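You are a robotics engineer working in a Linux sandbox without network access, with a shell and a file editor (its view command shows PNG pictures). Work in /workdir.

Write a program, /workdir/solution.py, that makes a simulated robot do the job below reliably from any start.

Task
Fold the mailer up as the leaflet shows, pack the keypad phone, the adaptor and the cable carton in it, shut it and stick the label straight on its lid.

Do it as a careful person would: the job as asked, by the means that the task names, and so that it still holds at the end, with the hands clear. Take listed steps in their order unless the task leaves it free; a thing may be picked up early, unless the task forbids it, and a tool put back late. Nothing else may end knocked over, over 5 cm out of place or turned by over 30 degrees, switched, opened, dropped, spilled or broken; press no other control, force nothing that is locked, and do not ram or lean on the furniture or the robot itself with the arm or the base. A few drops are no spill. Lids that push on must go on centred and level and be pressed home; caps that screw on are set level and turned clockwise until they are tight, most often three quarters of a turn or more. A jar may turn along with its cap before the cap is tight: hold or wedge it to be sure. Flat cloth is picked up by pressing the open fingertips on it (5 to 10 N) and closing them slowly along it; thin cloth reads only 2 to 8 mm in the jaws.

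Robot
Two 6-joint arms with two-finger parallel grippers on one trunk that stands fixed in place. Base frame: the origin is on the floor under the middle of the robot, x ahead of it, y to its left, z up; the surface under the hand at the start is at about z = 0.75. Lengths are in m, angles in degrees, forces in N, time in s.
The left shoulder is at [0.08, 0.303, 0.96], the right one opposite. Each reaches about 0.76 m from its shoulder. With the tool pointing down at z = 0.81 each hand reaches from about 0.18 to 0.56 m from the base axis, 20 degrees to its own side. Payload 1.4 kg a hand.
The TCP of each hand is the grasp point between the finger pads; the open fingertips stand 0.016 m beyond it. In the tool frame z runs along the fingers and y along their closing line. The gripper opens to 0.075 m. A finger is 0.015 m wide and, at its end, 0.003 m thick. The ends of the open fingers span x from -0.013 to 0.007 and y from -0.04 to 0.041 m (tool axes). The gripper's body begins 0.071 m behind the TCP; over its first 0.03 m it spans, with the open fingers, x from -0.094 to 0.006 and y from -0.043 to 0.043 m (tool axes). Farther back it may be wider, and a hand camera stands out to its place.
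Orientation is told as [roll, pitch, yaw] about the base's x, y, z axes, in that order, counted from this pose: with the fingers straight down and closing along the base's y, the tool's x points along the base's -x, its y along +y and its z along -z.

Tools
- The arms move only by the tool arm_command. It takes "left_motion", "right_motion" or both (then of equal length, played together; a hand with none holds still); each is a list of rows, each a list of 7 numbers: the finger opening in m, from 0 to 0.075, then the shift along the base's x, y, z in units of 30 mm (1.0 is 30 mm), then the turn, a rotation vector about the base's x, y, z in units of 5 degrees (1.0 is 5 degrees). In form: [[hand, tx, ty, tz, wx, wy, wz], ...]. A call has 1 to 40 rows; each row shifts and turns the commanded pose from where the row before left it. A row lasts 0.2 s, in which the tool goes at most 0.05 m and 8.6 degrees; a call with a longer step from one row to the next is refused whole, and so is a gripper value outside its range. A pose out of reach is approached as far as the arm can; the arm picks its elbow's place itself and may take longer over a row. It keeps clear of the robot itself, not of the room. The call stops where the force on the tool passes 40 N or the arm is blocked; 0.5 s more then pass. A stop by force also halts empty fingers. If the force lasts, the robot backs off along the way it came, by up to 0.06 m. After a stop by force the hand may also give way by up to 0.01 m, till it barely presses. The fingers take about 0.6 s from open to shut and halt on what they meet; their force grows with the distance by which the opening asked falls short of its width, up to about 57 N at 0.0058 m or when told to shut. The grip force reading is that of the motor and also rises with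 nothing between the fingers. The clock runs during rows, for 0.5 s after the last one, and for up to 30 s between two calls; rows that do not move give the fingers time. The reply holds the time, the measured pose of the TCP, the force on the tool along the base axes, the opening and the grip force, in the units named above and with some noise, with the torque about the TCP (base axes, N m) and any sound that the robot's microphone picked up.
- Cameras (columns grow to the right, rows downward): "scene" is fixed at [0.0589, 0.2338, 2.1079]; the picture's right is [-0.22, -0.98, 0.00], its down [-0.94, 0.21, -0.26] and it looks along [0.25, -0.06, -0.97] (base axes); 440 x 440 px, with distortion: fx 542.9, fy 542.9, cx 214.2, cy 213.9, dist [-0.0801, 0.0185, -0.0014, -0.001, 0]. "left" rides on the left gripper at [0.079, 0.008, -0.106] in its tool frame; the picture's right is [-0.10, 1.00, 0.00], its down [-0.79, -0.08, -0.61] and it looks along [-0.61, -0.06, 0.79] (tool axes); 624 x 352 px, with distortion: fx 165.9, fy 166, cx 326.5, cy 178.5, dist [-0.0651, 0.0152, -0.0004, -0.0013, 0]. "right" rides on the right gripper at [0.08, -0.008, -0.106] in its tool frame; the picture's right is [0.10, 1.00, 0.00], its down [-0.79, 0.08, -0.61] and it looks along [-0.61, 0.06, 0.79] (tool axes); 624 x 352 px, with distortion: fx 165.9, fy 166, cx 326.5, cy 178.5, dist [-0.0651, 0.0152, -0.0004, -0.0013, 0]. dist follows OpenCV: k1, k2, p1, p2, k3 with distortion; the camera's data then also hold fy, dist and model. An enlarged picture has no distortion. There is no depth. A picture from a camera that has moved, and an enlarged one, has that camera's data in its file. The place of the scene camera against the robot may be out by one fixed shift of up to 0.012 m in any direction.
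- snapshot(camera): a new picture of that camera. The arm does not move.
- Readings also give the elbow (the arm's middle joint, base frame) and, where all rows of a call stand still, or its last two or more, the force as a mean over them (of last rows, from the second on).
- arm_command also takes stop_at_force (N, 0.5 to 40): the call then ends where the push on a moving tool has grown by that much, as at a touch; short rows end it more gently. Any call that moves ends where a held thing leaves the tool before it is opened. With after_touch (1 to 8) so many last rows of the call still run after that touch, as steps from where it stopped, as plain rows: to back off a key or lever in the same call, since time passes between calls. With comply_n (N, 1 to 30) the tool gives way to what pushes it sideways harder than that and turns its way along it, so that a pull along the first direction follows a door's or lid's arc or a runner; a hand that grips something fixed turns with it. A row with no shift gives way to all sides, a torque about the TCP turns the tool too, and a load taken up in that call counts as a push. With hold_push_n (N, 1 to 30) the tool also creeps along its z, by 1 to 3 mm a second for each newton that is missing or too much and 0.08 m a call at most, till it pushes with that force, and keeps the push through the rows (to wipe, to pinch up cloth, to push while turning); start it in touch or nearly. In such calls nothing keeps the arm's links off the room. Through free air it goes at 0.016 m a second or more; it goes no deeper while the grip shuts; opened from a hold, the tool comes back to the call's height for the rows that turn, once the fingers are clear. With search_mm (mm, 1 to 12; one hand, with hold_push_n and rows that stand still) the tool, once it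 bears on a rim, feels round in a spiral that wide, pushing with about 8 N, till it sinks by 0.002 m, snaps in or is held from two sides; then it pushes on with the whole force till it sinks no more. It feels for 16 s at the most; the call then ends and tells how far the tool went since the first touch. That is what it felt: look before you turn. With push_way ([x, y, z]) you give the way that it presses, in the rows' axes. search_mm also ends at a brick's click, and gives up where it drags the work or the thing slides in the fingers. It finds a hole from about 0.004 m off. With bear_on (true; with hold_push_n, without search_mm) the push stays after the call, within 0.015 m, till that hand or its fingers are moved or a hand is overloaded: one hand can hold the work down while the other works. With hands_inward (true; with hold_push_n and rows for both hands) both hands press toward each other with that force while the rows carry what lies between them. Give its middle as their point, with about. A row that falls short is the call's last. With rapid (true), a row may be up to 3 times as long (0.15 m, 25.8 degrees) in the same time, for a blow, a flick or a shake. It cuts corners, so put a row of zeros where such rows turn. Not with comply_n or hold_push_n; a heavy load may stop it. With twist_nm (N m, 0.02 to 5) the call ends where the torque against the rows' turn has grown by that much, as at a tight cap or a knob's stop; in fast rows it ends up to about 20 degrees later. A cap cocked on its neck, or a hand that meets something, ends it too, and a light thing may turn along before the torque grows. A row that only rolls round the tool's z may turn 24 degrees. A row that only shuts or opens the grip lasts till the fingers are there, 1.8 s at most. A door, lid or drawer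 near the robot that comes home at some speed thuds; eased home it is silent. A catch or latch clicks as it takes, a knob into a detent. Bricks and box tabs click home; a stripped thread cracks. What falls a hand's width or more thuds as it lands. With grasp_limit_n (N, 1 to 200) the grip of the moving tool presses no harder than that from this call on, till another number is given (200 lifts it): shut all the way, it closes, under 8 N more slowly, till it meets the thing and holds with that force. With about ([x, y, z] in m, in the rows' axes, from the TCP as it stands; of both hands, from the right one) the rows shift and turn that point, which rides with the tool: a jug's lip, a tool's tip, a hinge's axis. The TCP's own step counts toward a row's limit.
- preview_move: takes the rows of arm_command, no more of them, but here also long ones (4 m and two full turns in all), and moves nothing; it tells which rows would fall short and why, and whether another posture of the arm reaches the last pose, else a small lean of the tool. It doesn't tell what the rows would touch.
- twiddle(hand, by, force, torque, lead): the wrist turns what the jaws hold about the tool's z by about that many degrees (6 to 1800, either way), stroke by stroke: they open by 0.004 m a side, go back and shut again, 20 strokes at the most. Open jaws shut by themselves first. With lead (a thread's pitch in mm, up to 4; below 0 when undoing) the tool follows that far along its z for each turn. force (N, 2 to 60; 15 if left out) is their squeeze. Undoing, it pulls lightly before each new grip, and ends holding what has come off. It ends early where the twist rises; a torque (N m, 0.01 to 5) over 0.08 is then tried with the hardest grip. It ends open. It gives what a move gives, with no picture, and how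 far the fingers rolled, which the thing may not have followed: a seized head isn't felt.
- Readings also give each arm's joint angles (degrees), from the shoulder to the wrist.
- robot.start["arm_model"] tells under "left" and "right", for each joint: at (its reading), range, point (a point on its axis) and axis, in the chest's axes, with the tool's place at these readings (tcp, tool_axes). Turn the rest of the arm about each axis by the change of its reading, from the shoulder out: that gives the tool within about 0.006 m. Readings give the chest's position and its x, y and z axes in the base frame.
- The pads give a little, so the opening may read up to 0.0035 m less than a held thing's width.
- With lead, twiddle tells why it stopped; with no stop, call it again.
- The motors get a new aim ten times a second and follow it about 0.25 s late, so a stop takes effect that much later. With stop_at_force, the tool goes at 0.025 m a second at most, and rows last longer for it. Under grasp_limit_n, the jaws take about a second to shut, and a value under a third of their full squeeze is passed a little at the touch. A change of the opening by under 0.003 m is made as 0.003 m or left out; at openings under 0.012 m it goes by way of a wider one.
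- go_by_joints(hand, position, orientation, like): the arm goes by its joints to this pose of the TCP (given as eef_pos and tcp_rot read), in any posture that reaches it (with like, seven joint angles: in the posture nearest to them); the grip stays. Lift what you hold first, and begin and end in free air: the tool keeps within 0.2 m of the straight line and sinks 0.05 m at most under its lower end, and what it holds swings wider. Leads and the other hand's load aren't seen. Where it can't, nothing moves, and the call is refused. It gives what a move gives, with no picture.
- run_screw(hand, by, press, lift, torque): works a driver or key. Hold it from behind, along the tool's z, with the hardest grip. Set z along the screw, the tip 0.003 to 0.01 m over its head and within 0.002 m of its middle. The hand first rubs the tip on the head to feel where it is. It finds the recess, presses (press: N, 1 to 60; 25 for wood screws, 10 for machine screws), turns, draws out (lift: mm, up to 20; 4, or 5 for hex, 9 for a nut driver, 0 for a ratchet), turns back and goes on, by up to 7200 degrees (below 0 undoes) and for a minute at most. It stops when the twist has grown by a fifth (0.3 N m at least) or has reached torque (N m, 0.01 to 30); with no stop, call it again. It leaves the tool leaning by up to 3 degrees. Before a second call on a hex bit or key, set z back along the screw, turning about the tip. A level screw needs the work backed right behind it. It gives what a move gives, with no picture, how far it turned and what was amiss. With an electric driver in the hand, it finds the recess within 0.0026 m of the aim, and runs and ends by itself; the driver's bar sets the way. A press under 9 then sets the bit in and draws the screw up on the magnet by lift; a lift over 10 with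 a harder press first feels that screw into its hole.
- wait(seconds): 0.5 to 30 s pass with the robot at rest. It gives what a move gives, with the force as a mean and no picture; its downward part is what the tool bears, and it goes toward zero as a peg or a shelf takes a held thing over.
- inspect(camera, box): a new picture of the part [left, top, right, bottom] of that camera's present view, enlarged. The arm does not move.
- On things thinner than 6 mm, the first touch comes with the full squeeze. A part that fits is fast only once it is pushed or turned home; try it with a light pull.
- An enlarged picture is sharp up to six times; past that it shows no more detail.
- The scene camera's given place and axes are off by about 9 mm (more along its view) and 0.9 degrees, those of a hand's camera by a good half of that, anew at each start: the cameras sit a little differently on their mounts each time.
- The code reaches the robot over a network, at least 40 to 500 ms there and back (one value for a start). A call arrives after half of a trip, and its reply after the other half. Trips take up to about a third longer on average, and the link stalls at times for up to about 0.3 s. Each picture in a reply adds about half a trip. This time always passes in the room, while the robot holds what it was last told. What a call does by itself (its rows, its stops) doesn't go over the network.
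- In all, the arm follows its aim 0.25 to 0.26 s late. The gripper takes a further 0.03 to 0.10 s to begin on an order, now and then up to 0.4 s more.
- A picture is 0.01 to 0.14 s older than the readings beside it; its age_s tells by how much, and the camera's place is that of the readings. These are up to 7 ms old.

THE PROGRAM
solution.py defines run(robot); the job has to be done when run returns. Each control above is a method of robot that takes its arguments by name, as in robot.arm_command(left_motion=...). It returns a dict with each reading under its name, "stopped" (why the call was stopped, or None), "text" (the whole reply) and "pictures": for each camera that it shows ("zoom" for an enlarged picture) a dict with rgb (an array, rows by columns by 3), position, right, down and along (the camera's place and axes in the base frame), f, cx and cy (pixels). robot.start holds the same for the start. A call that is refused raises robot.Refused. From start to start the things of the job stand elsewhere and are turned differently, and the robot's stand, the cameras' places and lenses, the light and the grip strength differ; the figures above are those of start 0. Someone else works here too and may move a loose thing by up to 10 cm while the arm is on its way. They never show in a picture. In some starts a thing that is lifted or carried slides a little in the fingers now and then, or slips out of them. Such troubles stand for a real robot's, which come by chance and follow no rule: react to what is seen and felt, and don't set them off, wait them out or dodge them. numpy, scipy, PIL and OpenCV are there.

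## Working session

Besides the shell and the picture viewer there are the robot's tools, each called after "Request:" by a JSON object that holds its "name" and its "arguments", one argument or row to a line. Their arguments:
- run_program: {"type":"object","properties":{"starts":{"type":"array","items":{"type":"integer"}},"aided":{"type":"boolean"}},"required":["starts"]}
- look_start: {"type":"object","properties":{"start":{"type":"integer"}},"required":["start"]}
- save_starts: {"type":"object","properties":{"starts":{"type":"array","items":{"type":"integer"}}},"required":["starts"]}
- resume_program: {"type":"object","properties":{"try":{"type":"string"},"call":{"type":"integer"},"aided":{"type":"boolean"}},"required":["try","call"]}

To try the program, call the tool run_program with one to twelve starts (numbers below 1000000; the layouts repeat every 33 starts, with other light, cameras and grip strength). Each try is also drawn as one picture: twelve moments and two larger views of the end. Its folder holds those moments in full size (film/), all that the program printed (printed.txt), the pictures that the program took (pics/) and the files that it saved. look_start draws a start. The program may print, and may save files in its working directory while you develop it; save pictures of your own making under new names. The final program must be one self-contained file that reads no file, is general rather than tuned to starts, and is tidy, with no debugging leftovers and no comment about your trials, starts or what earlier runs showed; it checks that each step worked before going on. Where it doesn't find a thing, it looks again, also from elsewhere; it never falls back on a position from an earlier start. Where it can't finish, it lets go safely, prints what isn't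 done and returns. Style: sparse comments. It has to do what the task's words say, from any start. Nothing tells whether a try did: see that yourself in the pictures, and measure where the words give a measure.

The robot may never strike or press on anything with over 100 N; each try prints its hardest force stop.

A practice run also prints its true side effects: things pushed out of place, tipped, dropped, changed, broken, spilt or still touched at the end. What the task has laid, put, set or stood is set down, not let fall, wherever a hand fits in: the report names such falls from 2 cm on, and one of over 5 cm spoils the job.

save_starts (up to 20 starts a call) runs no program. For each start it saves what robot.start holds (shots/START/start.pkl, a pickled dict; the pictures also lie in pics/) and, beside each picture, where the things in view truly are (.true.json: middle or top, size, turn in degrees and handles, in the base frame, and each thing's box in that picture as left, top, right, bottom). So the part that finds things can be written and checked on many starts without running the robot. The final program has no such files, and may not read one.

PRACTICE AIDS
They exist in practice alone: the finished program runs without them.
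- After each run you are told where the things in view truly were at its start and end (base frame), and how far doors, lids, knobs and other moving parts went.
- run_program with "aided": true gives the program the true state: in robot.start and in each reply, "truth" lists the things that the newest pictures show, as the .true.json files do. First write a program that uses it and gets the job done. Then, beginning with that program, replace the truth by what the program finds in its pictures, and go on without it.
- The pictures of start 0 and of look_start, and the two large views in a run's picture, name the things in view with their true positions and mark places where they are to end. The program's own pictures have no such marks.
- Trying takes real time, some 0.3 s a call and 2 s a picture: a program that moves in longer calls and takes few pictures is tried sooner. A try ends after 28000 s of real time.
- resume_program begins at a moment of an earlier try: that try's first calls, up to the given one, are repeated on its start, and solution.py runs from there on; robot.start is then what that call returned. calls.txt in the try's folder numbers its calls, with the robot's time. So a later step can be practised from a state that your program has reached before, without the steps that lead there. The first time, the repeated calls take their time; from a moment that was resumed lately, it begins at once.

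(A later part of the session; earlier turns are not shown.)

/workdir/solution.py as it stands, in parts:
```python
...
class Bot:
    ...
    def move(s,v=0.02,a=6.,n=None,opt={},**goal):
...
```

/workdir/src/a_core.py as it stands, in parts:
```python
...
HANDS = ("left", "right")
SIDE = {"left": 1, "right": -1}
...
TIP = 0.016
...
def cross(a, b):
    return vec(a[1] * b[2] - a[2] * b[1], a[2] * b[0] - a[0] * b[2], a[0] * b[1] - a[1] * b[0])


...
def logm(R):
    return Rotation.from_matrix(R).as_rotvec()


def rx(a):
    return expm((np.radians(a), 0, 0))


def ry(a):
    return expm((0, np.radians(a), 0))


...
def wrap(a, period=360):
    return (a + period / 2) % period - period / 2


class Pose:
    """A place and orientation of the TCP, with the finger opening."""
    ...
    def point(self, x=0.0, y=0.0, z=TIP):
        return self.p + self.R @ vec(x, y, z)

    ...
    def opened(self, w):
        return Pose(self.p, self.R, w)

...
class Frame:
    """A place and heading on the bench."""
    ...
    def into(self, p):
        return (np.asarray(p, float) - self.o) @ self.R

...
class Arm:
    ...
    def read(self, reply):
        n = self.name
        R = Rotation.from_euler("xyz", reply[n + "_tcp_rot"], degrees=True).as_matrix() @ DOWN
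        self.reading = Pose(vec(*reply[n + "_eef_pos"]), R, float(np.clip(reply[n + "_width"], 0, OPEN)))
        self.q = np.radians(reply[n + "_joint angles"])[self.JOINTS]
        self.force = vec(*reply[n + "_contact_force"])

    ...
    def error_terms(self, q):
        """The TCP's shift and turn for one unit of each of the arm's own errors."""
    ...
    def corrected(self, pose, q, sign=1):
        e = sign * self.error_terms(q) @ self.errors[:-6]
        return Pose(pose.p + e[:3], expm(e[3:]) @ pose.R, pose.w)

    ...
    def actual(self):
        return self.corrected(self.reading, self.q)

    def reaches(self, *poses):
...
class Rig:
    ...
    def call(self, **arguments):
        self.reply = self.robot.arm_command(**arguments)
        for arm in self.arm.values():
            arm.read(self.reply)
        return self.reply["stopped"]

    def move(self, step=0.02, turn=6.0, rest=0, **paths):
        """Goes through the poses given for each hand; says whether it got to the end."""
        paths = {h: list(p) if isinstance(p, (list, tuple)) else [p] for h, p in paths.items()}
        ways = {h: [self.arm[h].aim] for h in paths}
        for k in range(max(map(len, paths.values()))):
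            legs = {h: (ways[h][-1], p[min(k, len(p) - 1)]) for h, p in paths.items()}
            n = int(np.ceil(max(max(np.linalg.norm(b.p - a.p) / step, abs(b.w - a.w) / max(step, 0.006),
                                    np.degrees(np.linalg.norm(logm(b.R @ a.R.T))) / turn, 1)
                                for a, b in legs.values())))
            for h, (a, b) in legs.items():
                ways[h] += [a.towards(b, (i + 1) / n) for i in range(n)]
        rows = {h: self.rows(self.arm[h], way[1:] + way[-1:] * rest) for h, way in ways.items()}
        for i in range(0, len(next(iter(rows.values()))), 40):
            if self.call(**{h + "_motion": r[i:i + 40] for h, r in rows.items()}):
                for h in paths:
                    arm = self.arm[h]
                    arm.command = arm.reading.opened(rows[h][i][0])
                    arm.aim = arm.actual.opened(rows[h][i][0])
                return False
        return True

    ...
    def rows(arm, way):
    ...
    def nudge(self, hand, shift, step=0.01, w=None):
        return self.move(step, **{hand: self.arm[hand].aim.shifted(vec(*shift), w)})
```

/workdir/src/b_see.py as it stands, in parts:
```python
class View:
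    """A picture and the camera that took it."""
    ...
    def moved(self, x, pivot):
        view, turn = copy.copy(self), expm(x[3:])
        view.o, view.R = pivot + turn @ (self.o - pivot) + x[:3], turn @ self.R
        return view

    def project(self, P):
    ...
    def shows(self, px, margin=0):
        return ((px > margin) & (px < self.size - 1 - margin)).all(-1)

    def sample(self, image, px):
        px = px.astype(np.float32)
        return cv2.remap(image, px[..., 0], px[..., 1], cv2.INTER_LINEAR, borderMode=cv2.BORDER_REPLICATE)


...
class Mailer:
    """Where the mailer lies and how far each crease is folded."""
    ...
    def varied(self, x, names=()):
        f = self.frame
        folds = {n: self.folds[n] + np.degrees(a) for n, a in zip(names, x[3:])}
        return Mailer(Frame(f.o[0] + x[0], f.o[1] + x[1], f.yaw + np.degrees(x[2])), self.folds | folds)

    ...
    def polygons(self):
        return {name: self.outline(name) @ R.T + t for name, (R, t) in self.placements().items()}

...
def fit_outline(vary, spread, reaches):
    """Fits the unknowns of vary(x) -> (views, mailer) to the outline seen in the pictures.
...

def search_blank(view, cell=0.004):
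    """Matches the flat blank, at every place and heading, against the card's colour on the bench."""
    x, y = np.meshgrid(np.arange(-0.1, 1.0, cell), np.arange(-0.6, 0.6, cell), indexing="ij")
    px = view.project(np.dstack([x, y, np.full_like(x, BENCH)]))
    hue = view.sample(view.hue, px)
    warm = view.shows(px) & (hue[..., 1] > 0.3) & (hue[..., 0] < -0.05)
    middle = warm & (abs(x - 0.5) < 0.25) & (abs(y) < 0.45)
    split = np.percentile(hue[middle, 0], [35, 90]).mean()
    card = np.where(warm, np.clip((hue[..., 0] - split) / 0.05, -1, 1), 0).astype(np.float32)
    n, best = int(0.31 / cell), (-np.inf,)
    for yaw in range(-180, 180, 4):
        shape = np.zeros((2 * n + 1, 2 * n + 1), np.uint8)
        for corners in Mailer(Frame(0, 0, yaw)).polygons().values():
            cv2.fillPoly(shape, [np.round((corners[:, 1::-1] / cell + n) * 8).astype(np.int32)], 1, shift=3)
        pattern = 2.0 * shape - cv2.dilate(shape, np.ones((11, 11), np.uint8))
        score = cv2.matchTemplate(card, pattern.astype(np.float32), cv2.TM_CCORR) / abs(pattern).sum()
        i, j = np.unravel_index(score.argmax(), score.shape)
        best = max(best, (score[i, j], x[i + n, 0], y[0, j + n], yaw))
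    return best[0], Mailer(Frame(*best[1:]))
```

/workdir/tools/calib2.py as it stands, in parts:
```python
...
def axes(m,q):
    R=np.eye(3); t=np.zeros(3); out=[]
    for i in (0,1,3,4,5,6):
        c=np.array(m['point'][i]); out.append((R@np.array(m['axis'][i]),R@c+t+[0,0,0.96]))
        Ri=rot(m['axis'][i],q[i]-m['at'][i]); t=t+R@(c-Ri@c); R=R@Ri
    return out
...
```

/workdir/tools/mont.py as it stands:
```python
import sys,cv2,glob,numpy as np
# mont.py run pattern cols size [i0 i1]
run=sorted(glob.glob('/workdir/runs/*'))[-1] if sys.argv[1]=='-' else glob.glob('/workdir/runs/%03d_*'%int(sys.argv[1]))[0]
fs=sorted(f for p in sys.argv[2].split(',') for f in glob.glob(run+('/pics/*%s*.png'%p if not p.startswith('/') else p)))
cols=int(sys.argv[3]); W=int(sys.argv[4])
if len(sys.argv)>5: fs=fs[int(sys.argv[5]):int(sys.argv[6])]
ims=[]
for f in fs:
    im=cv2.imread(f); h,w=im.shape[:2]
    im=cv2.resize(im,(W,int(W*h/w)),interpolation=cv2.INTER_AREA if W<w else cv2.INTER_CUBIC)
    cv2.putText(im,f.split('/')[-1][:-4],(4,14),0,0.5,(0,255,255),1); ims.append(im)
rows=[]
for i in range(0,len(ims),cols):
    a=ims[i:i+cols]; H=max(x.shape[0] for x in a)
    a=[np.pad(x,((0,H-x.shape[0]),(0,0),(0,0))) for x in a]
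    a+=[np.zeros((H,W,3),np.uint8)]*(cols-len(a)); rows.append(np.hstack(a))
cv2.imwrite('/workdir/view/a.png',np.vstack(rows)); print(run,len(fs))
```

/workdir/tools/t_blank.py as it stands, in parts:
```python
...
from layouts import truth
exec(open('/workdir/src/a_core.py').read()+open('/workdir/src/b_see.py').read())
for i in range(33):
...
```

```bash
cd /workdir; cat > src/c_eyes.py <<'E'


def about(view_pivot, pivot, axes):
    """The shifts and turns about one pivot that unit moves along and about these axes make at another."""
    return np.block([[axes, np.cross(axes.T, view_pivot - pivot).T], [np.zeros((3, 3)), axes]])


class Eyes:
    """The three cameras, with what has been learnt of their errors and those of the arms."""

    SCENE_SPREAD = vec(0.008, 0.008, 0.012, 0.015, 0.015, 0.015)
    FINGER_TIPS = np.array([(0.006, -0.039, TIP), (0.006, 0.039, TIP)])

    def __init__(self, rig):
        self.rig = rig
        self.scene_error = np.zeros(6)
        self.scene = View(rig.robot.start["pictures"]["scene"])

    def take(self, camera, box=None):
        """A picture as the robot gives it, with the state of the arm that carries the camera."""
        if box is None:
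            view = View(self.rig.robot.snapshot(camera=camera)["pictures"][camera])
        else:
            view = View(self.rig.robot.inspect(camera=camera, box=[int(b) for b in box])["pictures"]["zoom"])
        arm = self.rig.arm.get(camera)
        return camera, view, arm and arm.reading, arm and arm.error_terms(arm.q)

    def placed(self, shot):
        camera, view, tool, terms = shot
        if camera == "scene":
            return view.moved(self.scene_error, view.o)
        errors = self.rig.arm[camera].errors
        mount = np.r_[tool.R @ errors[-6:-3], tool.R @ errors[-3:]]
        return view.moved(mount, view.o).moved(terms @ errors[:-6], tool.p)

    def look(self, camera, box=None):
        return self.placed(self.take(camera, box))

    def scene_box(self, centre, radius):
        view = self.scene.moved(self.scene_error, self.scene.o)
        half = min(radius * view.f[0] / ((centre - view.o) @ view.R[:, 2]), view.size.min() / 2 - 1)
        middle = np.clip(view.project(centre), half, view.size - 1 - half)
        return [*(middle - half), *(middle + half)]

    def overview(self, centre, radius):
        return self.look("scene", self.scene_box(centre, radius))

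    def finger_tips(self, shot):
        """The pixels of the two open fingertips, which are dark against the card."""
        _, view, tool, _ = shot
        light, found = view.rgb[..., 0].astype(float), []
        expected = view.project(tool.p + self.FINGER_TIPS @ tool.R.T)
        mm = np.linalg.norm(expected[0] - expected[1]) / 78
        for x, y in expected:
            left, top = int(x - 14 * mm), int(y - 14 * mm)
            patch = cv2.GaussianBlur(light[top:int(y + 22 * mm), left:int(x + 14 * mm)], (0, 0), 0.8)
            ground = np.median(patch[:int(6 * mm)])
            count, labels, stats, _ = cv2.connectedComponentsWithStats((patch < 0.6 * ground).astype(np.uint8))
            if count < 2:
                return None
            ys, xs = np.nonzero(labels == 1 + stats[1:, cv2.CC_STAT_AREA].argmax())
            found.append((left + xs[ys < ys.min() + mm].mean(), top + ys.min() - 0.5))
        found = np.array(found)
        apart = np.linalg.norm(found - expected - (found - expected)[::-1], axis=1)[0]
        return found if apart < 7 * mm else None

    def calibrate(self, shots, tips, mailer):
        """Fits the errors of arms and cameras, and the blank's place, to pictures of the flat blank."""
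        n = len(Arm.MEAN)
        part = {"left": slice(0, n), "right": slice(n, 2 * n), "scene": slice(2 * n, 2 * n + 6)}
        spread = np.r_[Arm.SPREAD, Arm.SPREAD, self.SCENE_SPREAD, 0.1, 0.1, 0.5]
        mean = np.r_[Arm.MEAN, Arm.MEAN, np.zeros(9)]
        sightings = [self.first_sight(shot, mailer) for shot in shots]
        for _ in range(3):
            now = np.r_[self.rig.arm["left"].errors, self.rig.arm["right"].errors, self.scene_error, 0, 0, 0]
            blocks = []
            for shot, (seen, pivot, covariance) in ((a, b) for a, b in zip(shots, sightings) if b):
                camera, view, tool, terms = shot
                placed, frame, A = self.placed(shot), mailer.frame, np.zeros((6, len(now)))
                turn = frame.R @ seen.R @ placed.R.T
                y = np.r_[frame.out(seen.o) - pivot - turn @ (placed.o - pivot), logm(turn)]
                A[:, -3:] = -about(pivot, frame.o, np.eye(3))[:, [0, 1, 5]]
                if camera == "scene":
                    A[:, part[camera]] = about(pivot, placed.o, np.eye(3))
                else:
                    A[:, part[camera]] = np.c_[terms, about(pivot, placed.o, tool.R)]
                root = np.linalg.inv(np.linalg.cholesky(covariance + np.diag([0.0008] * 3 + [0.003] * 3) ** 2))
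                blocks.append((root @ A, root @ y))
            for shot, px in tips:
                camera, view, tool, _ = shot
                errors, A = self.rig.arm[camera].errors[-6:], np.zeros((4, len(now)))

                def shown(e):
                    mounted = view.moved(np.r_[tool.R @ e[:3], tool.R @ e[3:]], view.o)
                    return mounted.project(tool.p + self.FINGER_TIPS @ tool.R.T).ravel() / (0.003 * view.f[0])

                A[:, part[camera].stop - 6:part[camera].stop] = np.transpose(
                    [(shown(errors + d) - shown(errors)) / 1e-5 for d in 1e-5 * np.eye(6)])
                blocks.append((A, px.ravel() / (0.003 * view.f[0]) - shown(errors)))
            weights = np.ones(len(blocks))
            for _ in range(4):
                step = np.linalg.lstsq(np.vstack([np.diag(1 / spread)] + [w * A for w, (A, _) in zip(weights, blocks)]),
                                       np.concatenate([(mean - now) / spread] + [w * y for w, (_, y) in zip(weights, blocks)]),
                                       rcond=None)[0]
                misfit = np.array([np.mean((A @ step - y) ** 2) for A, y in blocks])
                weights = 1 / np.sqrt(1 + misfit / 4)
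            for hand in HANDS:
                self.rig.arm[hand].errors = (now + step)[part[hand]]
            self.scene_error = (now + step)[part["scene"]]
            mailer = mailer.varied(step[-3:])
        return mailer, misfit

    def first_sight(self, shot, mailer):
        """The camera's pose in the blank's frame, as this picture alone gives it."""
        camera, _, tool, _ = shot
        view = self.placed(shot)
        pivot = mailer.frame.o if camera == "scene" else tool.p
        score, near = search_blank(view, mailer.frame)
        x, covariance, share = fit_outline(lambda x: ([view.moved(x, pivot)], near),
                                           vec(0.02, 0.02, 0.02, 0.1, 0.1, 0.1), (16, 12, 8, 5, 3, 3))
        if share < 0.3:
            return None
        seen = view.moved(x, pivot)
        seen.o, seen.R = near.frame.into(seen.o), near.frame.R.T @ seen.R
        return seen, pivot, covariance
E
python3 - <<'E'
import re
p='/workdir/src/b_see.py'; s=open(p).read()
i=s.index('def search_blank')
s=s[:i]+'''def search_blank(view, near=None, cell=0.004):
    """Matches the flat blank, at every place and heading or near a frame, against the card's colour."""
    n = int(0.31 / cell)
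    middle, span = (vec(0.45, 0), 0.28) if near is None else (near.o, 0.05)
    steps = cell * np.arange(-n - int(span / cell), n + int(span / cell) + 1)
    x, y = np.meshgrid(middle[0] + steps, middle[1] + steps, indexing="ij")
    P = np.dstack([x, y, np.full_like(x, BENCH)])
    px, ray = view.project(P), P - view.o
    hue = view.sample(view.hue, px)
    warm = view.shows(px) & (ray @ view.R[:, 2] > 0.4 * np.linalg.norm(ray, axis=2))
    warm &= (hue[..., 1] > 0.3) & (hue[..., 0] < -0.05)
    if warm.sum() < 100:
        return 0.0, Mailer(near or Frame(*middle, 0))
    pale = hue[..., 0] - 0.4 * hue[..., 1]
    split = np.percentile(pale[warm], [25, 92]).mean()
    card = np.where(warm, np.clip((pale - split) / 0.08, -1, 1), 0).astype(np.float32)
    best = (-np.inf,)
    for yaw in range(-180, 180, 4) if near is None else near.yaw + np.arange(-8, 9, 2):
        shape = np.zeros((2 * n + 1, 2 * n + 1), np.uint8)
        for corners in Mailer(Frame(0, 0, yaw)).polygons().values():
            cv2.fillPoly(shape, [np.round((corners[:, 1::-1] / cell + n) * 8).astype(np.int32)], 1, shift=3)
        pattern = 2.0 * shape - cv2.dilate(shape, np.ones((11, 11), np.uint8))
        score = cv2.matchTemplate(card, pattern.astype(np.float32), cv2.TM_CCORR) / abs(pattern).sum()
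        i, j = np.unravel_index(score.argmax(), score.shape)
        best = max(best, (score[i, j], x[i + n, 0], y[0, j + n], yaw))
    return best[0], Mailer(Frame(*best[1:]))
'''
open(p,'w').write(s)
E
cat > dev.py <<'E'


# ---------------- development only ----------------
import base64, pickle, zlib, traceback
np.set_printoptions(precision=3, suppress=True, linewidth=200)


def freeze(o):
    if isinstance(o, Spy): return ('@spy',)
    if isinstance(o, dict): return {k: freeze(v) for k, v in o.items() if k not in ('pictures', 'truth', 'text')}
    if isinstance(o, list): return [freeze(v) for v in o]
    if type(o).__name__ in ('Rig', 'Arm', 'Pose', 'Frame', 'Eyes', 'View', 'Mailer', 'Job', 'Thing'):
        d = {k: v for k, v in vars(o).items() if not (type(o).__name__ == 'Eyes' and k == 'rig') and k not in ('log', 'hue')}
        if 'rgb' in d: d['rgb'] = None
        return ('@', type(o).__name__, freeze(d))
    return o


def thaw(o, spy):
    if isinstance(o, tuple) and len(o) and isinstance(o[0], str) and o[0] == '@spy': return spy
    if isinstance(o, tuple) and len(o) and isinstance(o[0], str) and o[0] == '@':
        x = object.__new__(globals()[o[1]]); vars(x).update(thaw(o[2], spy)); return x
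    if isinstance(o, dict): return {k: thaw(v, spy) for k, v in o.items()}
    if isinstance(o, list): return [thaw(v, spy) for v in o]
    return o


class Spy:
    def __init__(s, robot):
        s.r = robot; s.start = robot.start; s.Refused = robot.Refused; s.n = 0; s.parts = {}; s.seen = []; s.note(robot.start)
        s.job = None; s.fmax = 0

    def note(s, r):
        for t in r.get('truth') or []: s.parts[t['name']] = t
        if r.get('truth'): s.seen = [t['name'] for t in r['truth']]

    def __getattr__(s, name):
        f = getattr(s.r, name)

        def call(**k):
            r = f(**k); s.n += 1; s.note(r)
            if r['stopped']: print('  [%d] STOP' % s.n, r['stopped'][:70])
            for l in r['text'].split('\n'):
                if 'click' in l or 'thud' in l or 'crack' in l or 'sound' in l: print('  [%d] >>' % s.n, l[:120])
            return r
        return call


SPY = None


def ckpt(name):
    pickle.dump((SPY.n, freeze(SPY.job), SPY.parts), open('ck_%s.pkl' % name, 'wb')); print('== ckpt', name, 'call', SPY.n)


def say(tag='', *hands):
    s, j = SPY, SPY.job
    f = j.mailer.frame; out = '%d %s' % (s.n, tag)
    for h in hands:
        a = j.rig.arm[h]
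        out += ' %s%s F%s w%.0f' % (h[0].upper(), np.round(f.into(a.actual.point()) * 1000).astype(int), np.round(a.force @ f.R).astype(int), a.reading.w * 1000)
    if 'mailer' in s.parts:
        m = s.parts['mailer']
        out += ' m%s %.0f' % (np.round(f.into(m['centre']) * 1000).astype(int), wrap(m['yaw'] + 90 - f.yaw)) + (' t%.0f' % m['tilt'] if m['tilt'] else '')
        out += ' ' + ' '.join('%s=%.0f' % (''.join(x[0] for x in n.split()[1:]) + ('g' if 'wing' in n else ''), s.parts[n]['now']) for n in sorted(s.seen) if 'now' in s.parts[n] and abs(s.parts[n]['now']) > 1.4)
    print(out.replace('[ ', '[').replace('[ ', '[').replace('   ', ' ').replace('  ', ' '))


def zoom(c=(0, 0, 0.03), r=0.17):
    return SPY.job.eyes.overview(SPY.job.mailer.frame.out(c), r)


def begin(robot):
    global SPY
    SPY = Spy(robot)
    if STATE:
        SPY.n, frozen, parts = pickle.loads(zlib.decompress(base64.b64decode(STATE)))
        SPY.parts = parts | SPY.parts
        SPY.job = thaw(frozen, SPY); SPY.job.eyes.rig = SPY.job.rig; SPY.job.arm = SPY.job.rig.arm
    else:
        SPY.job = Job(SPY)
    return SPY.job
E
cat > build.sh <<'E'
#!/bin/bash
# build.sh final | build.sh [run# ckptname]
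cd /workdir
if [ "$1" = final ]; then cat src/*.py > solution.py; python3 -m py_compile solution.py; exit; fi
python3 - "$@" <<'P'
import sys,glob,base64,zlib,pickle
st=''
if len(sys.argv)>2:
    run=glob.glob('/workdir/runs/%03d_*'%int(sys.argv[1]))[0]
    raw=open(run+'/ck_%s.pkl'%sys.argv[2],'rb').read(); st=base64.b64encode(zlib.compress(raw)).decode()
    print('resume',run.split('/')[-1],'call',pickle.loads(raw)[0])
src=''.join(open(f).read() for f in sorted(glob.glob('/workdir/src/*.py')))
open('/workdir/solution.py','w').write(src+open('/workdir/dev.py').read()+'\nSTATE=%r\n'%st+open('/workdir/exp.py').read())
P
python3 -m py_compile solution.py
E
chmod +x build.sh
cat > src/d_job.py <<'E'


class Job:
    def __init__(self, robot):
        self.rig = Rig(robot)
        self.arm = self.rig.arm
        self.eyes = Eyes(self.rig)
        self.mailer = Mailer(Frame(0.4, 0, 0))

    @property
    def frame(self):
        return self.mailer.frame

    def pose(self, *arguments, **named):
        return self.mailer.frame.pose(*arguments, **named)

    def park(self, *hands):
        self.rig.move(0.04, 8, **{h: Pose(vec(0.24, SIDE[h] * 0.47, 0.96), rz(SIDE[h] * 20) @ DOWN, OPEN) for h in hands})

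    def find_blank(self):
        view = self.eyes.overview(vec(0.45, 0, BENCH), 0.45)
        score, mailer = search_blank(view)
        x, _, share = fit_outline(lambda x: ([view], mailer.varied(x)), vec(0.02, 0.02, 0.1), (6, 4, 3))
        self.mailer = mailer.varied(x)
        return score, share

    def calibrate(self):
        shots, tips = [self.eyes.take("scene", self.eyes.scene_box(self.frame.out((0.07, 0, 0)), 0.29))], []
        for hand in HANDS:
            s = SIDE[hand]
            for u, v, z, pitch, roll, yaw in ((0.0, 0.22, 0.09, 0, 10, 90), (0.06, 0.15, 0.09, -30, 25, 70),
                                              (-0.02, 0.12, 0.09, 0, 40, 90), (-0.11, 0.0, 0.07, 0, 0, 45),
                                              (-0.04, -0.03, 0.09, -30, 20, 30), (-0.07, 0.15, 0.06, 5, -10, 0),
                                              (0.0, 0.08, 0.08, -35, 0, -20), (-0.02, 0.02, 0.04, -15, 0, 0)):
                self.rig.move(0.04, 8, **{hand: self.pose((u, s * v, z), ry(pitch) @ rx(-s * roll) @ rz(-s * yaw), OPEN)})
                shots.append(self.eyes.take(hand))
            shot = self.eyes.take(hand, (256, 110, 396, 210))
            px = self.eyes.finger_tips(shot)
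            if px is not None:
                tips.append((shot, px))
            self.rig.nudge(hand, (0, 0, 0.1), 0.04)
            self.park(hand)
        self.shots = shots, tips
        self.mailer, misfit = self.eyes.calibrate(shots, tips, self.mailer)
        return misfit
E
cat > exp.py <<'E'
def run(robot):
    j=begin(robot)
    j.park(*HANDS); print(j.find_blank()); say('found')
    print(j.calibrate())
    shots,tips=j.shots; del j.shots
    pickle.dump([[s[0],{k:v for k,v in vars(s[1]).items()},s[2] and vars(s[2]),s[3]] for s in shots+[t[0] for t in tips]],open('shots.pkl','wb'))
    print([t[1] for t in tips])
    for h in HANDS:
        a=j.arm[h]; a.aim=a.actual; print(h,a.errors*1000)
    print(j.eyes.scene_error*1000)
    say('cal'); ckpt('cal')
    for h in HANDS:
        s=SIDE[h]
        for p,T in (((-0.05,s*0.05),rz(0)),((0,s*0.19),rz(-s*90)),((0.03,0),ry(-30))):
            j.rig.move(0.04,8,**{h:j.pose((*p,0.06),T,0)})
            j.rig.move(**{h:j.pose((*p,0.015),T,0)}); say('over',h)
            for z in (0.003,-0.005,-0.015):
                j.rig.move(0.004,**{h:j.pose((*p,z),T,0)}); say('z%d'%(z*1000),h)
            j.rig.move(**{h:j.pose((*p,0.06),T,0)})
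        j.park(h)
E
./build.sh
```

```text
(no output)
```

Request:
{"name": "run_program", "arguments": {
  "starts": [22],
  "aided": true
}}

```text
start 22: the program ran to its end; ended at 130 s after 79 calls; force stops 0; side effects: none; picture: runs/016_start22/film.png
truly, at the start (base frame, m): mailer middle [0.383, -0.005, 0.751], turned -96.0 degrees; keypad phone middle [0.407, 0.303, 0.758], turned 165.0 degrees; mailer inside top [0.387, -0.005, 0.753], turned -96.0 degrees; adaptor middle [0.557, 0.204, 0.761], turned -84.0 degrees; cable carton middle [0.68, 0.129, 0.759], turned 166.0 degrees; label middle [0.544, -0.313, 0.825], turned -106.0 degrees; mailer right front ear middle [0.287, -0.111, 0.751], turned to -0.0 degrees (shut 90.0, open 0.0); mailer right outer wall middle [0.369, -0.132, 0.751], turned to -0.0 degrees (shut 90.0, open 0.0); mailer right wall top middle [0.365, -0.166, 0.751], turned to 0.0 degrees (shut 90.0, open 0.0); mailer front wall middle [0.299, 0.005, 0.751], turned to -0.0 degrees (shut 90.0, open 0.0); mailer right inner wall middle [0.361, -0.2, 0.751], turned to 0.0 degrees (shut 90.0, open 0.0); mailer right back ear middle [0.454, -0.13, 0.751], turned to 0.0 degrees (shut 90.0, open 0.0); mailer back wall middle [0.468, -0.014, 0.751], turned to -0.0 degrees (shut 90.0, open 0.0); mailer left front ear middle [0.313, 0.12, 0.751], turned to -0.0 degrees (shut 90.0, open 0.0); mailer left wall top middle [0.401, 0.157, 0.751], turned to 0.0 degrees (shut 90.0, open 0.0); mailer left inner wall middle [0.405, 0.191, 0.751], turned to 0.0 degrees (shut 90.0, open 0.0)
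truly, at the end (base frame, m): mailer middle [0.385, -0.005, 0.751], turned -96.0 degrees; keypad phone middle [0.407, 0.303, 0.758], turned 165.0 degrees; mailer inside top [0.389, -0.006, 0.753], turned -96.0 degrees; adaptor middle [0.557, 0.204, 0.761], turned -84.0 degrees; cable carton middle [0.68, 0.129, 0.759], turned 166.0 degrees; label middle [0.544, -0.313, 0.825], turned -106.0 degrees; blue lead middle [0.403, 0.513, 0.752]; green lead middle [0.403, 0.401, 0.752]; blue plug middle [0.511, 0.489, 0.755], turned -90.0 degrees; green plug middle [0.512, 0.425, 0.756], turned -90.0 degrees; blue plug middle [0.51, 0.537, 0.754], turned -90.0 degrees; green plug middle [0.512, 0.377, 0.756], turned -90.0 degrees; mailer right inner wall middle [0.363, -0.201, 0.752], turned to 0.0 degrees (shut 90.0, open 0.0); mailer left inner wall middle [0.407, 0.19, 0.752], turned to 0.0 degrees (shut 90.0, open 0.0); mailer right wall top middle [0.367, -0.167, 0.752], turned to -0.0 degrees (shut 90.0, open 0.0); mailer left wall top middle [0.403, 0.156, 0.752], turned to -0.0 degrees (shut 90.0, open 0.0)
truly, parts that move: mailer right front ear turns from 90 (shut) to 0 (open) degrees: -0 at the start, -0 to -0 on the way, 0 at the end; mailer right outer wall turns from 90 (shut) to 0 (open) degrees: -0 at the start, -0 to -0 on the way, 0 at the end; mailer right wall top turns from 90 (shut) to 0 (open) degrees: 0 at the start, 0 to 0 on the way, -0 at the end; mailer front wall turns from 90 (shut) to 0 (open) degrees: -0 at the start, -0 to -0 on the way, 0 at the end; mailer right inner wall turns from 90 (shut) to 0 (open) degrees: 0 at the start, 0 to 0 on the way, 0 at the end; mailer right back ear turns from 90 (shut) to 0 (open) degrees: 0 at the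 start, 0 to 0 on the way, 0 at the end; mailer back wall turns from 90 (shut) to 0 (open) degrees: -0 at the start, -0 to -0 on the way, 0 at the end; mailer left front ear turns from 90 (shut) to 0 (open) degrees: -0 at the start, -0 to -0 on the way, 0 at the end
(np.float64(0.8441290203298086), np.float64(0.8249158249158249))
2 found m[2 -3 1] -0 
solution.py:411: RuntimeWarning: invalid value encountered in divide
  normal = along[:, ::-1] * (-1, 1) / np.linalg.norm(along, axis=1)[:, None]
[ 0.172  0.302  0.622  0.699  0.343  1.293  0.911  0.258  0.487  0.322  0.102  0.429  0.683  1.282  0.811  0.262  0.475 54.374  1.015]
[array([[166.279, 196.5  ],
       [481.227, 144.5  ]]), array([[161.588, 155.5  ],
       [491.364, 186.5  ]])]
left [  8.669   1.898  -4.409  43.698  45.921 -49.981   0.223   1.828   9.847   5.134  -1.008  -1.574   1.447   1.412  -2.353  -0.089   1.471   4.313  -0.706  -3.508  -0.312  -1.206   2.566]
right [  9.185   0.859  -3.161  20.354  16.185 -10.196   0.439   2.787  13.947   9.185   0.526   2.562   1.496  -3.695  -5.399   1.552   0.403  -4.317  -2.679   6.628  -1.27   -3.229  -3.556]
[ 1.929 -3.951  4.025  4.835  8.671 -2.187]
41 cal m[10 -3 1] 0 
== ckpt cal call 41
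43 over L[-47 48 18] F[-1 1 1] w0 m[10 -3 1] 0 
44 z3 L[-47 48 7] F[0 -1 1] w0 m[10 -3 1] 0 
45 z-5 L[-46 48 2] F[1 0 4] w0 m[10 -3 1] 0 
46 z-15 L[-46 47 1] F[2 0 9] w0 m[10 -3 1] 0 
49 over L[1 188 18] F[0 0 2] w0 m[10 -3 2] 0 
50 z3 L[2 189 6] F[1 -1 1] w0 m[10 -3 2] 0 
51 z-5 L[2 189 2] F[-1 -1 5] w0 m[10 -3 2] 0 
52 z-15 L[2 189 1] F[-1 -1 10] w0 m[10 -3 2] 0 
55 over L[32 -3 20] F[0 -1 1] w0 m[10 -3 2] 0 
56 z3 L[32 -3 7] F[0 1 2] w0 m[10 -3 2] 0 
57 z-5 L[33 -3 4] F[-1 1 4] w0 m[10 -3 1] 0 
58 z-15 L[35 -4 4] F[-3 2 6] w0 m[12 -3 1] 0 
62 over R[-50 -49 21] F[0 0 0] w0 m[11 -3 1] 0 
63 z3 R[-49 -48 9] F[-1 0 2] w0 m[11 -3 1] 0 
64 z-5 R[-49 -48 4] F[0 0 3] w0 m[11 -3 1] 0 
65 z-15 R[-49 -47 3] F[0 -3 8] w0 m[11 -3 1] 0 
68 over R[ 0 -188 19] F[0 0 0] w0 m[11 -3 2] 0 
69 z3 R[ 2 -188 7] F[-1 1 1] w0 m[11 -3 2] 0 
70 z-5 R[ 1 -188 4] F[0 0 4] w0 m[11 -3 2] 0 
71 z-15 R[ 1 -188 3] F[-3 1 12] w0 m[11 -3 1] 0 
74 over R[30 1 20] F[-1 -1 1] w0 m[11 -4 2] 0 
75 z3 R[31 2 7] F[0 -1 1] w0 m[11 -4 2] 0 
76 z-5 R[31 2 6] F[-2 0 4] w0 m[11 -4 1] 0 
77 z-15 R[32 2 5] F[-4 -2 9] w0 m[12 -2 1] 0
```

```bash
cd /workdir; ls runs/016_start22/pics | grep png | tr '\n' ' '; python3 tools/mont.py 16 '/pics/*zoom*.png,/pics/*inspect*.png' 4 400
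```

```text
000_left.png 000_right.png 000_scene.png 002_zoom.png 003_zoom.png 006_left.png 008_left.png 010_left.png 013_left.png 015_left.png 017_left.png 020_left.png 022_left.png 023_zoom.png 029_right.png 031_right.png 033_right.png 036_right.png 038_right.png 040_right.png 043_right.png 045_right.png 046_zoom.png /workdir/runs/016_start22 4
```

View /workdir/view/a.png

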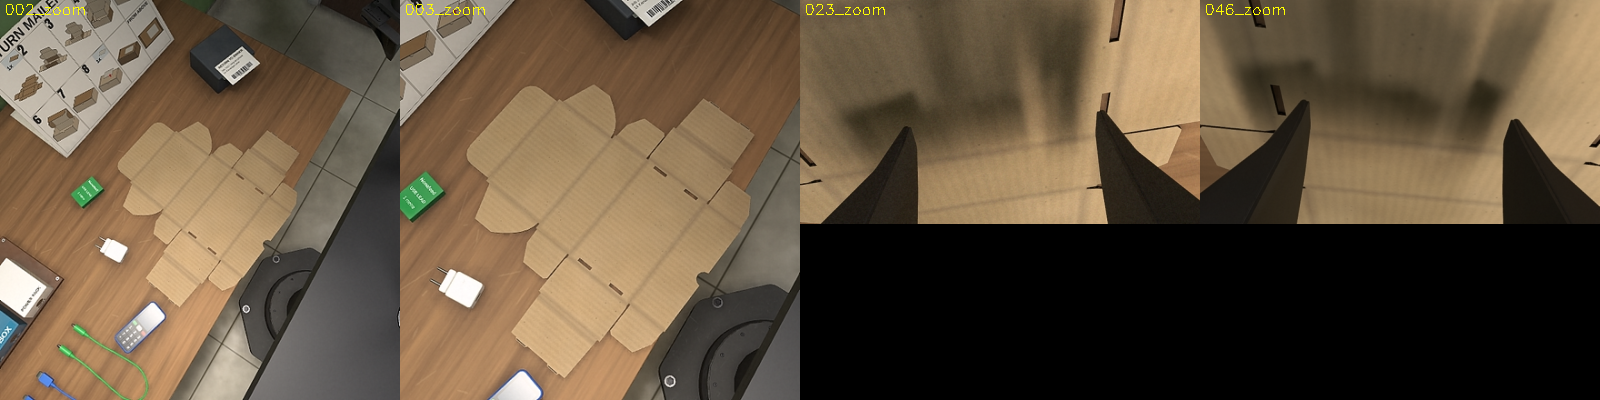

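```bash
cd /workdir; python3 tools/calib2.py 015_start22 015_start13 | grep base
```

```text
joint+sag+base right q [-0.04 -0.58  0.33  1.11  1.4  -1.14] cam [-4.54 -2.54  4.62] [-0.3  -0.2  -0.04] rest [ 0.21  3.24  4.13 14.56 10.3   4.94 -0.11  7.82] rms [0.8  1.14 0.8 ] [0.17 0.1  0.2 ]
joint+sag+base left q [ 0.47 -0.02 -0.15  2.15  2.86 -2.79] cam [ 4.66  0.27 -2.18] [ 0.04 -0.06  0.14] rest [ 0.44  0.71 13.12 17.56  7.82 -6.76  1.77 -1.49] rms [0.79 0.91 0.53] [0.13 0.15 0.2 ]
joint+sag+base right q [ 0.37 -0.79 -0.22 -1.85  1.52 -1.37] cam [ 1.7  -1.15 -5.6 ] [-0.37  0.12 -0.01] rest [ 0.66  4.84  5.98 12.71 -0.48  1.7   0.29 -3.3 ] rms [0.81 1.1  0.95] [0.19 0.14 0.24]
joint+sag+base left q [-0.87 -0.8   0.73 -0.3  -0.63 -0.84] cam [0.99 2.47 4.73] [ 0.04 -0.21 -0.03] rest [ 1.49 -0.03 13.31  2.44  2.26 -1.81  0.37  0.45] rms [0.68 1.01 0.92] [0.17 0.09 0.23]
```

```bash
cd /workdir; sed -n '/^def run/,$p' runs/013_start22/solution.py; tail -32 runs/013_start22/printed.txt | cut -c1-130
```

```text
def run(robot):
    b=Bot(robot); b.frame(); b.scene=robot.start['pictures']['scene']
    Rl=rot('x',-25)@R0
    Rr=R0
    off=(0,0.003,0.016)
    u=-0.078
    b.move(left=b.P((-0.05,0.02,0.12),Rl,0),right=b.P((u,-0.15,0.12),Rr,0.0,off),v=0.04)
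    gl=b.P((-0.04,0.05,0.015),Rl,0); gr=b.P((u,-0.153,0.012),Rr,0.0,off)
    b.move(left=gl,right=gr); b.fix('left',gl); b.fix('right',gr)
    b.by('left',(0,0,-0.04),v=0.01); b.state('hold','left')
    b.by('right',(0,0,-0.014),v=0.005);b.state('down',off=off)
    b.by('right',(0,0.042,0),v=0.004);b.state('in',off=off)
    b.by('right',(0,0.0,0.008),v=0.0006);b.state('unload',off=off)
    L=0.0495-0.026
    for a in (5,10,15,20,25,30,40,50,60,70,80):
        t=np.radians(a)
        b.move(right=b.P((u,-0.0845-L*np.cos(t),0.04*np.sin(t)),rot('x',-a*0.3)@R0,0,off),v=0.002); b.state(str(a),off=off)
    b.snap('right')
    b.by('right',(0,-0.02,0.04));b.state('rel',off=off)
    b.r=robot.wait(seconds=5); b.note(b.r); b.state('wait')
    b.snap('right')
5 hold tip [-41  49   6] F [-3  7 19] w0 m [0 0 1] -96.0 0 
6 down tip [ -78 -152    0] F [1 0 3] w0 m [0 0 1] -96.0 0 
7 in tip [ -81 -142   -1] F [ 0 -4  5] w0 m [0 0 1] -96.0 0 
8 unload tip [ -83 -134    0] F [ 0 -4 -1] w0 m [0 0 1] -96.0 0 
9 5 tip [ -84 -133    3] F [-1 -5  0] w0 m [0 0 1] -96.0 0 rfe=4
10 10 tip [ -84 -133    6] F [ 0 -5  0] w0 m [0 0 1] -96.0 0 rfe=8
11 15 tip [ -84 -132   11] F [ 0 -5  0] w0 m [0 0 1] -96.0 0 rfe=13
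12 20 tip [ -84 -131   14] F [ 0 -5  0] w0 m [0 0 1] -96.0 0 rfe=18
13 25 tip [ -84 -130   18] F [-2 -5  1] w0 m [0 0 1] -96.0 0 rfe=22
14 30 tip [ -84 -128   22] F [-1 -4  1] w0 m [0 0 1] -96.0 0 rfe=28
15 40 tip [ -84 -123   30] F [-1 -4  1] w0 m [0 0 1] -96.0 0 rfe=38
16 50 tip [ -79 -101   32] F [-1 -1 -1] w0 m [0 0 1] -96.0 0 rfe=15
17 60 tip [-79 -96  37] F [-2 -2  1] w0 m [0 0 1] -96.0 0 rfe=15
18 70 tip [-78 -92  39] F [-1 -2  1] w0 m [ 0 -1  1] -96.0 0 rfe=15
19 80 tip [-79 -88  42] F [ 0 -2  1] w0 m [ 0 -1  1] -96.0 0 rfe=15
21 rel tip [ -78 -104   74] F [ 1  1 -1] w0 m [ 0 -1  1] -96.0 0 rfe=15
21 wait tip [ -78 -108   75] F [ 1  2 -1] w0 m [ 0 -1  1] -96.0 0 rfe=15
```

```bash
cd /workdir; python3 - <<'E'
p='/workdir/src/c_eyes.py'; s=open(p).read()
a=s.index('    def finger_tips'); b=s.index('    def calibrate')
s=s[:a]+'''    def finger_tips(self, shots):
        """The pixels of the two open fingertips: the peaks of what stays dark in all these pictures."""
        _, view, tool, _ = shots[0]
        light, found = np.max([shot[1].rgb[..., 0] for shot in shots], 0).astype(float), []
        expected = view.project(tool.p + self.FINGER_TIPS @ tool.R.T)
        mm = np.linalg.norm(expected[0] - expected[1]) / 78
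        for x, y in expected:
            left, top = int(x - 14 * mm), int(y - 14 * mm)
            patch = cv2.GaussianBlur(light[top:int(y + 22 * mm), left:int(x + 14 * mm)], (0, 0), 0.8)
            dark = patch < 0.55 * np.median(patch[:int(6 * mm)])
            count, labels, stats, _ = cv2.connectedComponentsWithStats(dark.astype(np.uint8))
            if count < 2:
                return None
            ys, xs = np.nonzero(labels == 1 + stats[1:, cv2.CC_STAT_AREA].argmax())
            found.append((left + xs[ys < ys.min() + mm].mean(), top + ys.min() - 0.5))
        shift = np.array(found) - expected
        return np.array(found) if (abs(shift[0] - shift[1]) < (7 * mm, 2.5 * mm)).all() else None

'''+s[b:]
open(p,'w').write(s)
p='/workdir/src/b_see.py'; s=open(p).read()
s=s.replace("/ np.linalg.norm(along, axis=1)[:, None]","/ (np.linalg.norm(along, axis=1)[:, None] + 1e-9)")
open(p,'w').write(s)
p='/workdir/src/d_job.py'; s=open(p).read()
s=s.replace('''            s = SIDE[hand]
            for u''','''            s, close = SIDE[hand], []
            for u''')
s=s.replace('''            shot = self.eyes.take(hand, (256, 110, 396, 210))
            px = self.eyes.finger_tips(shot)
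            if px is not None:
                tips.append((shot, px))
''','''                if pitch < -20:
                    close.append(self.eyes.take(hand, (256, 110, 396, 210)))
            px = self.eyes.finger_tips(close)
            if px is not None:
                tips.append((close[0], px))
''')
s=s.replace("        self.shots = shots, tips\n","")
s=s.replace("        return misfit","        for arm in self.arm.values():\n            arm.aim = arm.corrected(arm.command, arm.q)\n        return misfit")
open(p,'w').write(s)
p='/workdir/src/a_core.py'; s=open(p).read()
s=s.replace("def move(self, step=0.02, turn=6.0, rest=0, **paths):","def move(self, step=0.02, turn=6.0, rest=0, options=None, **paths):")
s=s.replace("for h, r in rows.items()}):","for h, r in rows.items()}, **options or {}):")
open(p,'w').write(s)
E
cat > exp.py <<'E'
def run(robot):
    j=begin(robot); rig=j.rig
    j.park(*HANDS); print(j.find_blank())
    print(j.calibrate())
    for h in HANDS: print(h,j.arm[h].errors*1000)
    say('cal'); ckpt('cal')
    for h in HANDS:
        s=SIDE[h]; w=0.075
        def P(z,a,w,pitch=0): return j.pose((0,s*0.159,z),rx(s*a)@ry(pitch),w,(0,-s*w/2,TIP))
        print(j.arm[h].reaches(P(0,0,w),P(0,30,w),P(0,50,w)))
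        rig.move(0.04,8,**{h:P(0.06,-2.5,w)}); rig.move(**{h:P(0.012,-2.5,w)}); say('over',h)
        rig.move(0.005,**{h:P(-0.02,-2.5,w)}); say('down',h)
        g=P(-0.02,-2.5,0.069).opened(0.0)
        rig.move(1,options=dict(grasp_limit_n=4),rest=4,**{h:g}); say('shut',h); print(rig.reply[h+'_grasp_force'])
        for a in (5,10,20,30,40,50):
            rig.move(0.01,1.5,**{h:P(-0.02,a,0.069).opened(0)}); say('a%d'%a,h)
        rig.move(1,options=dict(grasp_limit_n=200),**{h:P(-0.02,50,0.075)}); say('open',h)
        rig.move(**{h:[P(0.02,50,0.075),P(0.08,20,0.075)]}); say('up',h)
        j.park(h)
    zoom()
E
./build.sh
```

```text
(no output)
```

Request:
{"name": "run_program", "arguments": {
  "starts": [22],
  "aided": true
}}

```text
start 22: the program ran to its end; ended at 117 s after 72 calls; force stops 0; side effects: none; picture: runs/017_start22/film.png
truly, at the start (base frame, m): mailer middle [0.383, -0.005, 0.751], turned -96.0 degrees; keypad phone middle [0.407, 0.303, 0.758], turned 165.0 degrees; mailer inside top [0.387, -0.005, 0.753], turned -96.0 degrees; adaptor middle [0.557, 0.204, 0.761], turned -84.0 degrees; cable carton middle [0.68, 0.129, 0.759], turned 166.0 degrees; label middle [0.544, -0.313, 0.825], turned -106.0 degrees; mailer right front ear middle [0.287, -0.111, 0.751], turned to -0.0 degrees (shut 90.0, open 0.0); mailer right outer wall middle [0.369, -0.132, 0.751], turned to -0.0 degrees (shut 90.0, open 0.0); mailer right wall top middle [0.365, -0.166, 0.751], turned to 0.0 degrees (shut 90.0, open 0.0); mailer front wall middle [0.299, 0.005, 0.751], turned to -0.0 degrees (shut 90.0, open 0.0); mailer right inner wall middle [0.361, -0.2, 0.751], turned to 0.0 degrees (shut 90.0, open 0.0); mailer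 right back ear middle [0.454, -0.13, 0.751], turned to 0.0 degrees (shut 90.0, open 0.0); mailer back wall middle [0.468, -0.014, 0.751], turned to -0.0 degrees (shut 90.0, open 0.0); mailer left front ear middle [0.313, 0.12, 0.751], turned to -0.0 degrees (shut 90.0, open 0.0); mailer left wall top middle [0.401, 0.157, 0.751], turned to 0.0 degrees (shut 90.0, open 0.0); mailer left inner wall middle [0.405, 0.191, 0.751], turned to 0.0 degrees (shut 90.0, open 0.0)
truly, at the end (base frame, m): mailer middle [0.377, -0.018, 0.752], turned -97.0 degrees; keypad phone middle [0.407, 0.303, 0.758], turned 165.0 degrees; mailer inside top [0.381, -0.019, 0.753], turned -97.0 degrees; adaptor middle [0.557, 0.204, 0.761], turned -84.0 degrees; cable carton middle [0.68, 0.129, 0.759], turned 166.0 degrees; label middle [0.544, -0.313, 0.825], turned -106.0 degrees; blue lead middle [0.403, 0.513, 0.752]; green lead middle [0.403, 0.401, 0.752]; blue plug middle [0.511, 0.489, 0.755], turned -90.0 degrees; green plug middle [0.512, 0.425, 0.756], turned -90.0 degrees; blue plug middle [0.51, 0.537, 0.754], turned -90.0 degrees; green plug middle [0.512, 0.377, 0.756], turned -90.0 degrees; mailer right inner wall middle [0.354, -0.213, 0.752], turned to 0.2 degrees (shut 90.0, open 0.0); mailer right wall top middle [0.358, -0.179, 0.752], turned to 0.5 degrees (shut 90.0, open 0.0); mailer left inner wall middle [0.4, 0.177, 0.752], turned to 0.4 degrees (shut 90.0, open 0.0); mailer right outer wall middle [0.362, -0.145, 0.752], turned to -0.0 degrees (shut 90.0, open 0.0)
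truly, parts that move: mailer right front ear turns from 90 (shut) to 0 (open) degrees: -0 at the start, -0 to -0 on the way, 0 at the end; mailer right outer wall turns from 90 (shut) to 0 (open) degrees: -0 at the start, -0.1 to -0 on the way, -0 at the end; mailer right wall top turns from 90 (shut) to 0 (open) degrees: 0 at the start, -0.4 to 0.5 on the way, 0.5 at the end; mailer front wall turns from 90 (shut) to 0 (open) degrees: -0 at the start, -0 to -0 on the way, 0 at the end; mailer right inner wall turns from 90 (shut) to 0 (open) degrees: 0 at the start, 0 to 0.4 on the way, 0.2 at the end; mailer right back ear turns from 90 (shut) to 0 (open) degrees: 0 at the start, 0 to 0 on the way, 0 at the end; mailer back wall turns from 90 (shut) to 0 (open) degrees: -0 at the start, -0 to -0 on the way, -0 at the end; mailer left front ear turns from 90 (shut) to 0 (open) degrees: -0 at the start, -0 to -0 on the way, 0 at the end
(np.float64(0.8440044176422458), np.float64(0.8249158249158249))
[0.171 0.348 0.681 0.674 0.506 1.143 0.614 0.425 0.735 0.967 0.117 0.579 0.421 1.512 1.434 0.371 0.52  0.212 0.849]
left [  7.707   1.433  -0.487  38.84   45.92  -52.303   0.14    2.197  12.61    4.27   -0.445  -2.061   3.076   1.189  -2.639   1.019   1.351   5.292  -1.499  -1.718  -0.423  -1.496  -0.342]
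right [10.126 -0.023 -5.482 24.021 16.936 -7.786  0.323  2.852 13.261  7.263 -0.034  3.039 -0.574 -3.267 -5.171  2.344  0.643 -4.543 -4.341  6.272 -1.476 -2.864 -6.336]
45 cal m[10 -3 1] 0 
== ckpt cal call 45
True
47 over L[3 196 16] F[-1 1 1] w75 m[10 -3 1] 0 
48 down L[4 196 1] F[-1 0 13] w75 m[10 -3 1] 0 
49 shut L[4 196 1] F[-1 2 12] w70 m[10 0 2] -1 
3.4
50 a5 L[4 195 5] F[-1 2 12] w67 m[10 0 2] -1 liw=3 lwt=3
51 a10 L[4 195 8] F[-4 2 12] w67 m[10 0 2] -1 liw=6 lwt=6
52 a20 L[4 193 14] F[-2 2 10] w67 m[10 0 1] -1 liw=12 lwt=12
53 a30 L[5 190 17] F[0 0 8] w52 m[9 1 2] -1 
54 a40 L[4 186 9] F[1 -2 0] w6 m[9 8 2] -1 
55 a50 L[-1 182 7] F[-3 3 2] w0 m[8 9 2] -1 
56 open L[-2 198 35] F[2 -1 6] w74 m[8 8 2] -1 
57 up L[-3 195 86] F[2 -2 -1] w75 m[8 5 2] 0 
True
60 over R[ 3 -197 16] F[0 -1 2] w75 m[8 5 2] 0 
61 down R[ 3 -197 1] F[-1 -1 14] w75 m[8 5 2] 0 
62 shut R[ 3 -197 0] F[-1 -4 16] w73 m[8 5 2] 0 
3.0
63 a5 R[ 4 -184 3] F[1 -1 12] w37 m[8 2 1] 0 
64 a10 R[ 5 -177 3] F[1 2 6] w6 m[8 -5 2] 0 
65 a20 R[ 4 -177 3] F[-3 1 6] w0 m[9 -9 1] 0 
66 a30 R[ 3 -185 4] F[-1 -1 2] w0 m[6 -18 2] 0 
67 a40 R[ 1 -185 4] F[-3 -3 2] w0 m[6 -19 2] 0 
68 a50 R[ 0 -181 9] F[-2 -2 1] w0 m[6 -19 2] 0 
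69 open R[-2 -198 34] F[4 2 6] w74 m[6 -19 2] 0 
70 up R[-2 -194 90] F[2 3 0] w75 m[5 -16 2] -1
```

```bash
cd /workdir
cat > exp.py <<'E'
def T(s,pitch=0,roll=0,yaw=0): return ry(-pitch)@rx(-s*roll)@rz(-s*yaw)
def run(robot):
    j=begin(robot); rig=j.rig; L,R='left','right'
    TL=T(1,5,35,90)
    rig.move(0.04,8,left=j.pose((0.04,0.0,0.08),TL,0),right=j.pose((-0.128,-0.03,0.08),T(-1,13,20,90),0))
    rig.move(0.01,left=j.pose((0.04,-0.005,0.012),TL,0),right=j.pose((-0.128,-0.03,0.012),T(-1,13,20,90),0)); say('over',L,R)
    rig.move(0.01,left=j.pose((0.04,-0.005,-0.025),TL,0),right=j.pose((-0.128,-0.03,-0.003),T(-1,13,20,90),0)); say('down',L,R)
    P=lambda u,z,p=13: j.pose((u,-0.03,z),T(-1,p,20,90),0)
    rig.move(0.005,right=P(-0.095,-0.003)); say('in',R)
    rig.move(0.001,right=P(-0.095,0.004)); say('unload',R)
    for a in (15,30,40,50):
        r=0.04
        rig.move(0.005,right=P(-0.054-r*cos(a),0.003+r*sin(a),13-a*0.4)); say('a%d'%a,R)
    rig.move(0.02,right=[P(-0.125,0.06,0),P(-0.14,0.02,45)]); say('off',R)
    rig.move(0.01,right=[P(-0.135,0.003,45)]); say('low',R)
    rig.move(0.005,right=[P(-0.108,0.003,45)]); say('under',R)
    def arc(a,r=0.05): return j.pose((-0.054-r*cos(a)-0.004*sin(a),-0.03-0.025*a/170,0.0015+r*sin(a)+0.003*max(0,-cos(a))),T(-1,45-25*a/170,20+10*a/170,90),0)
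    for a0,a1 in ((10,30),(30,60),(60,90),(90,130),(130,168)):
        rig.move(0.006,right=[arc(a) for a in np.linspace(a0,a1,4)]); say('arc%d'%a1,R)
    rig.move(0.008,right=[arc(a) for a in (150,130,110,90,75)]+[arc(75,0.09)]); say('back',R)
    zoom(); ckpt('front')
E
./build.sh 17 cal
```

```text
resume 017_start22 call 45
```

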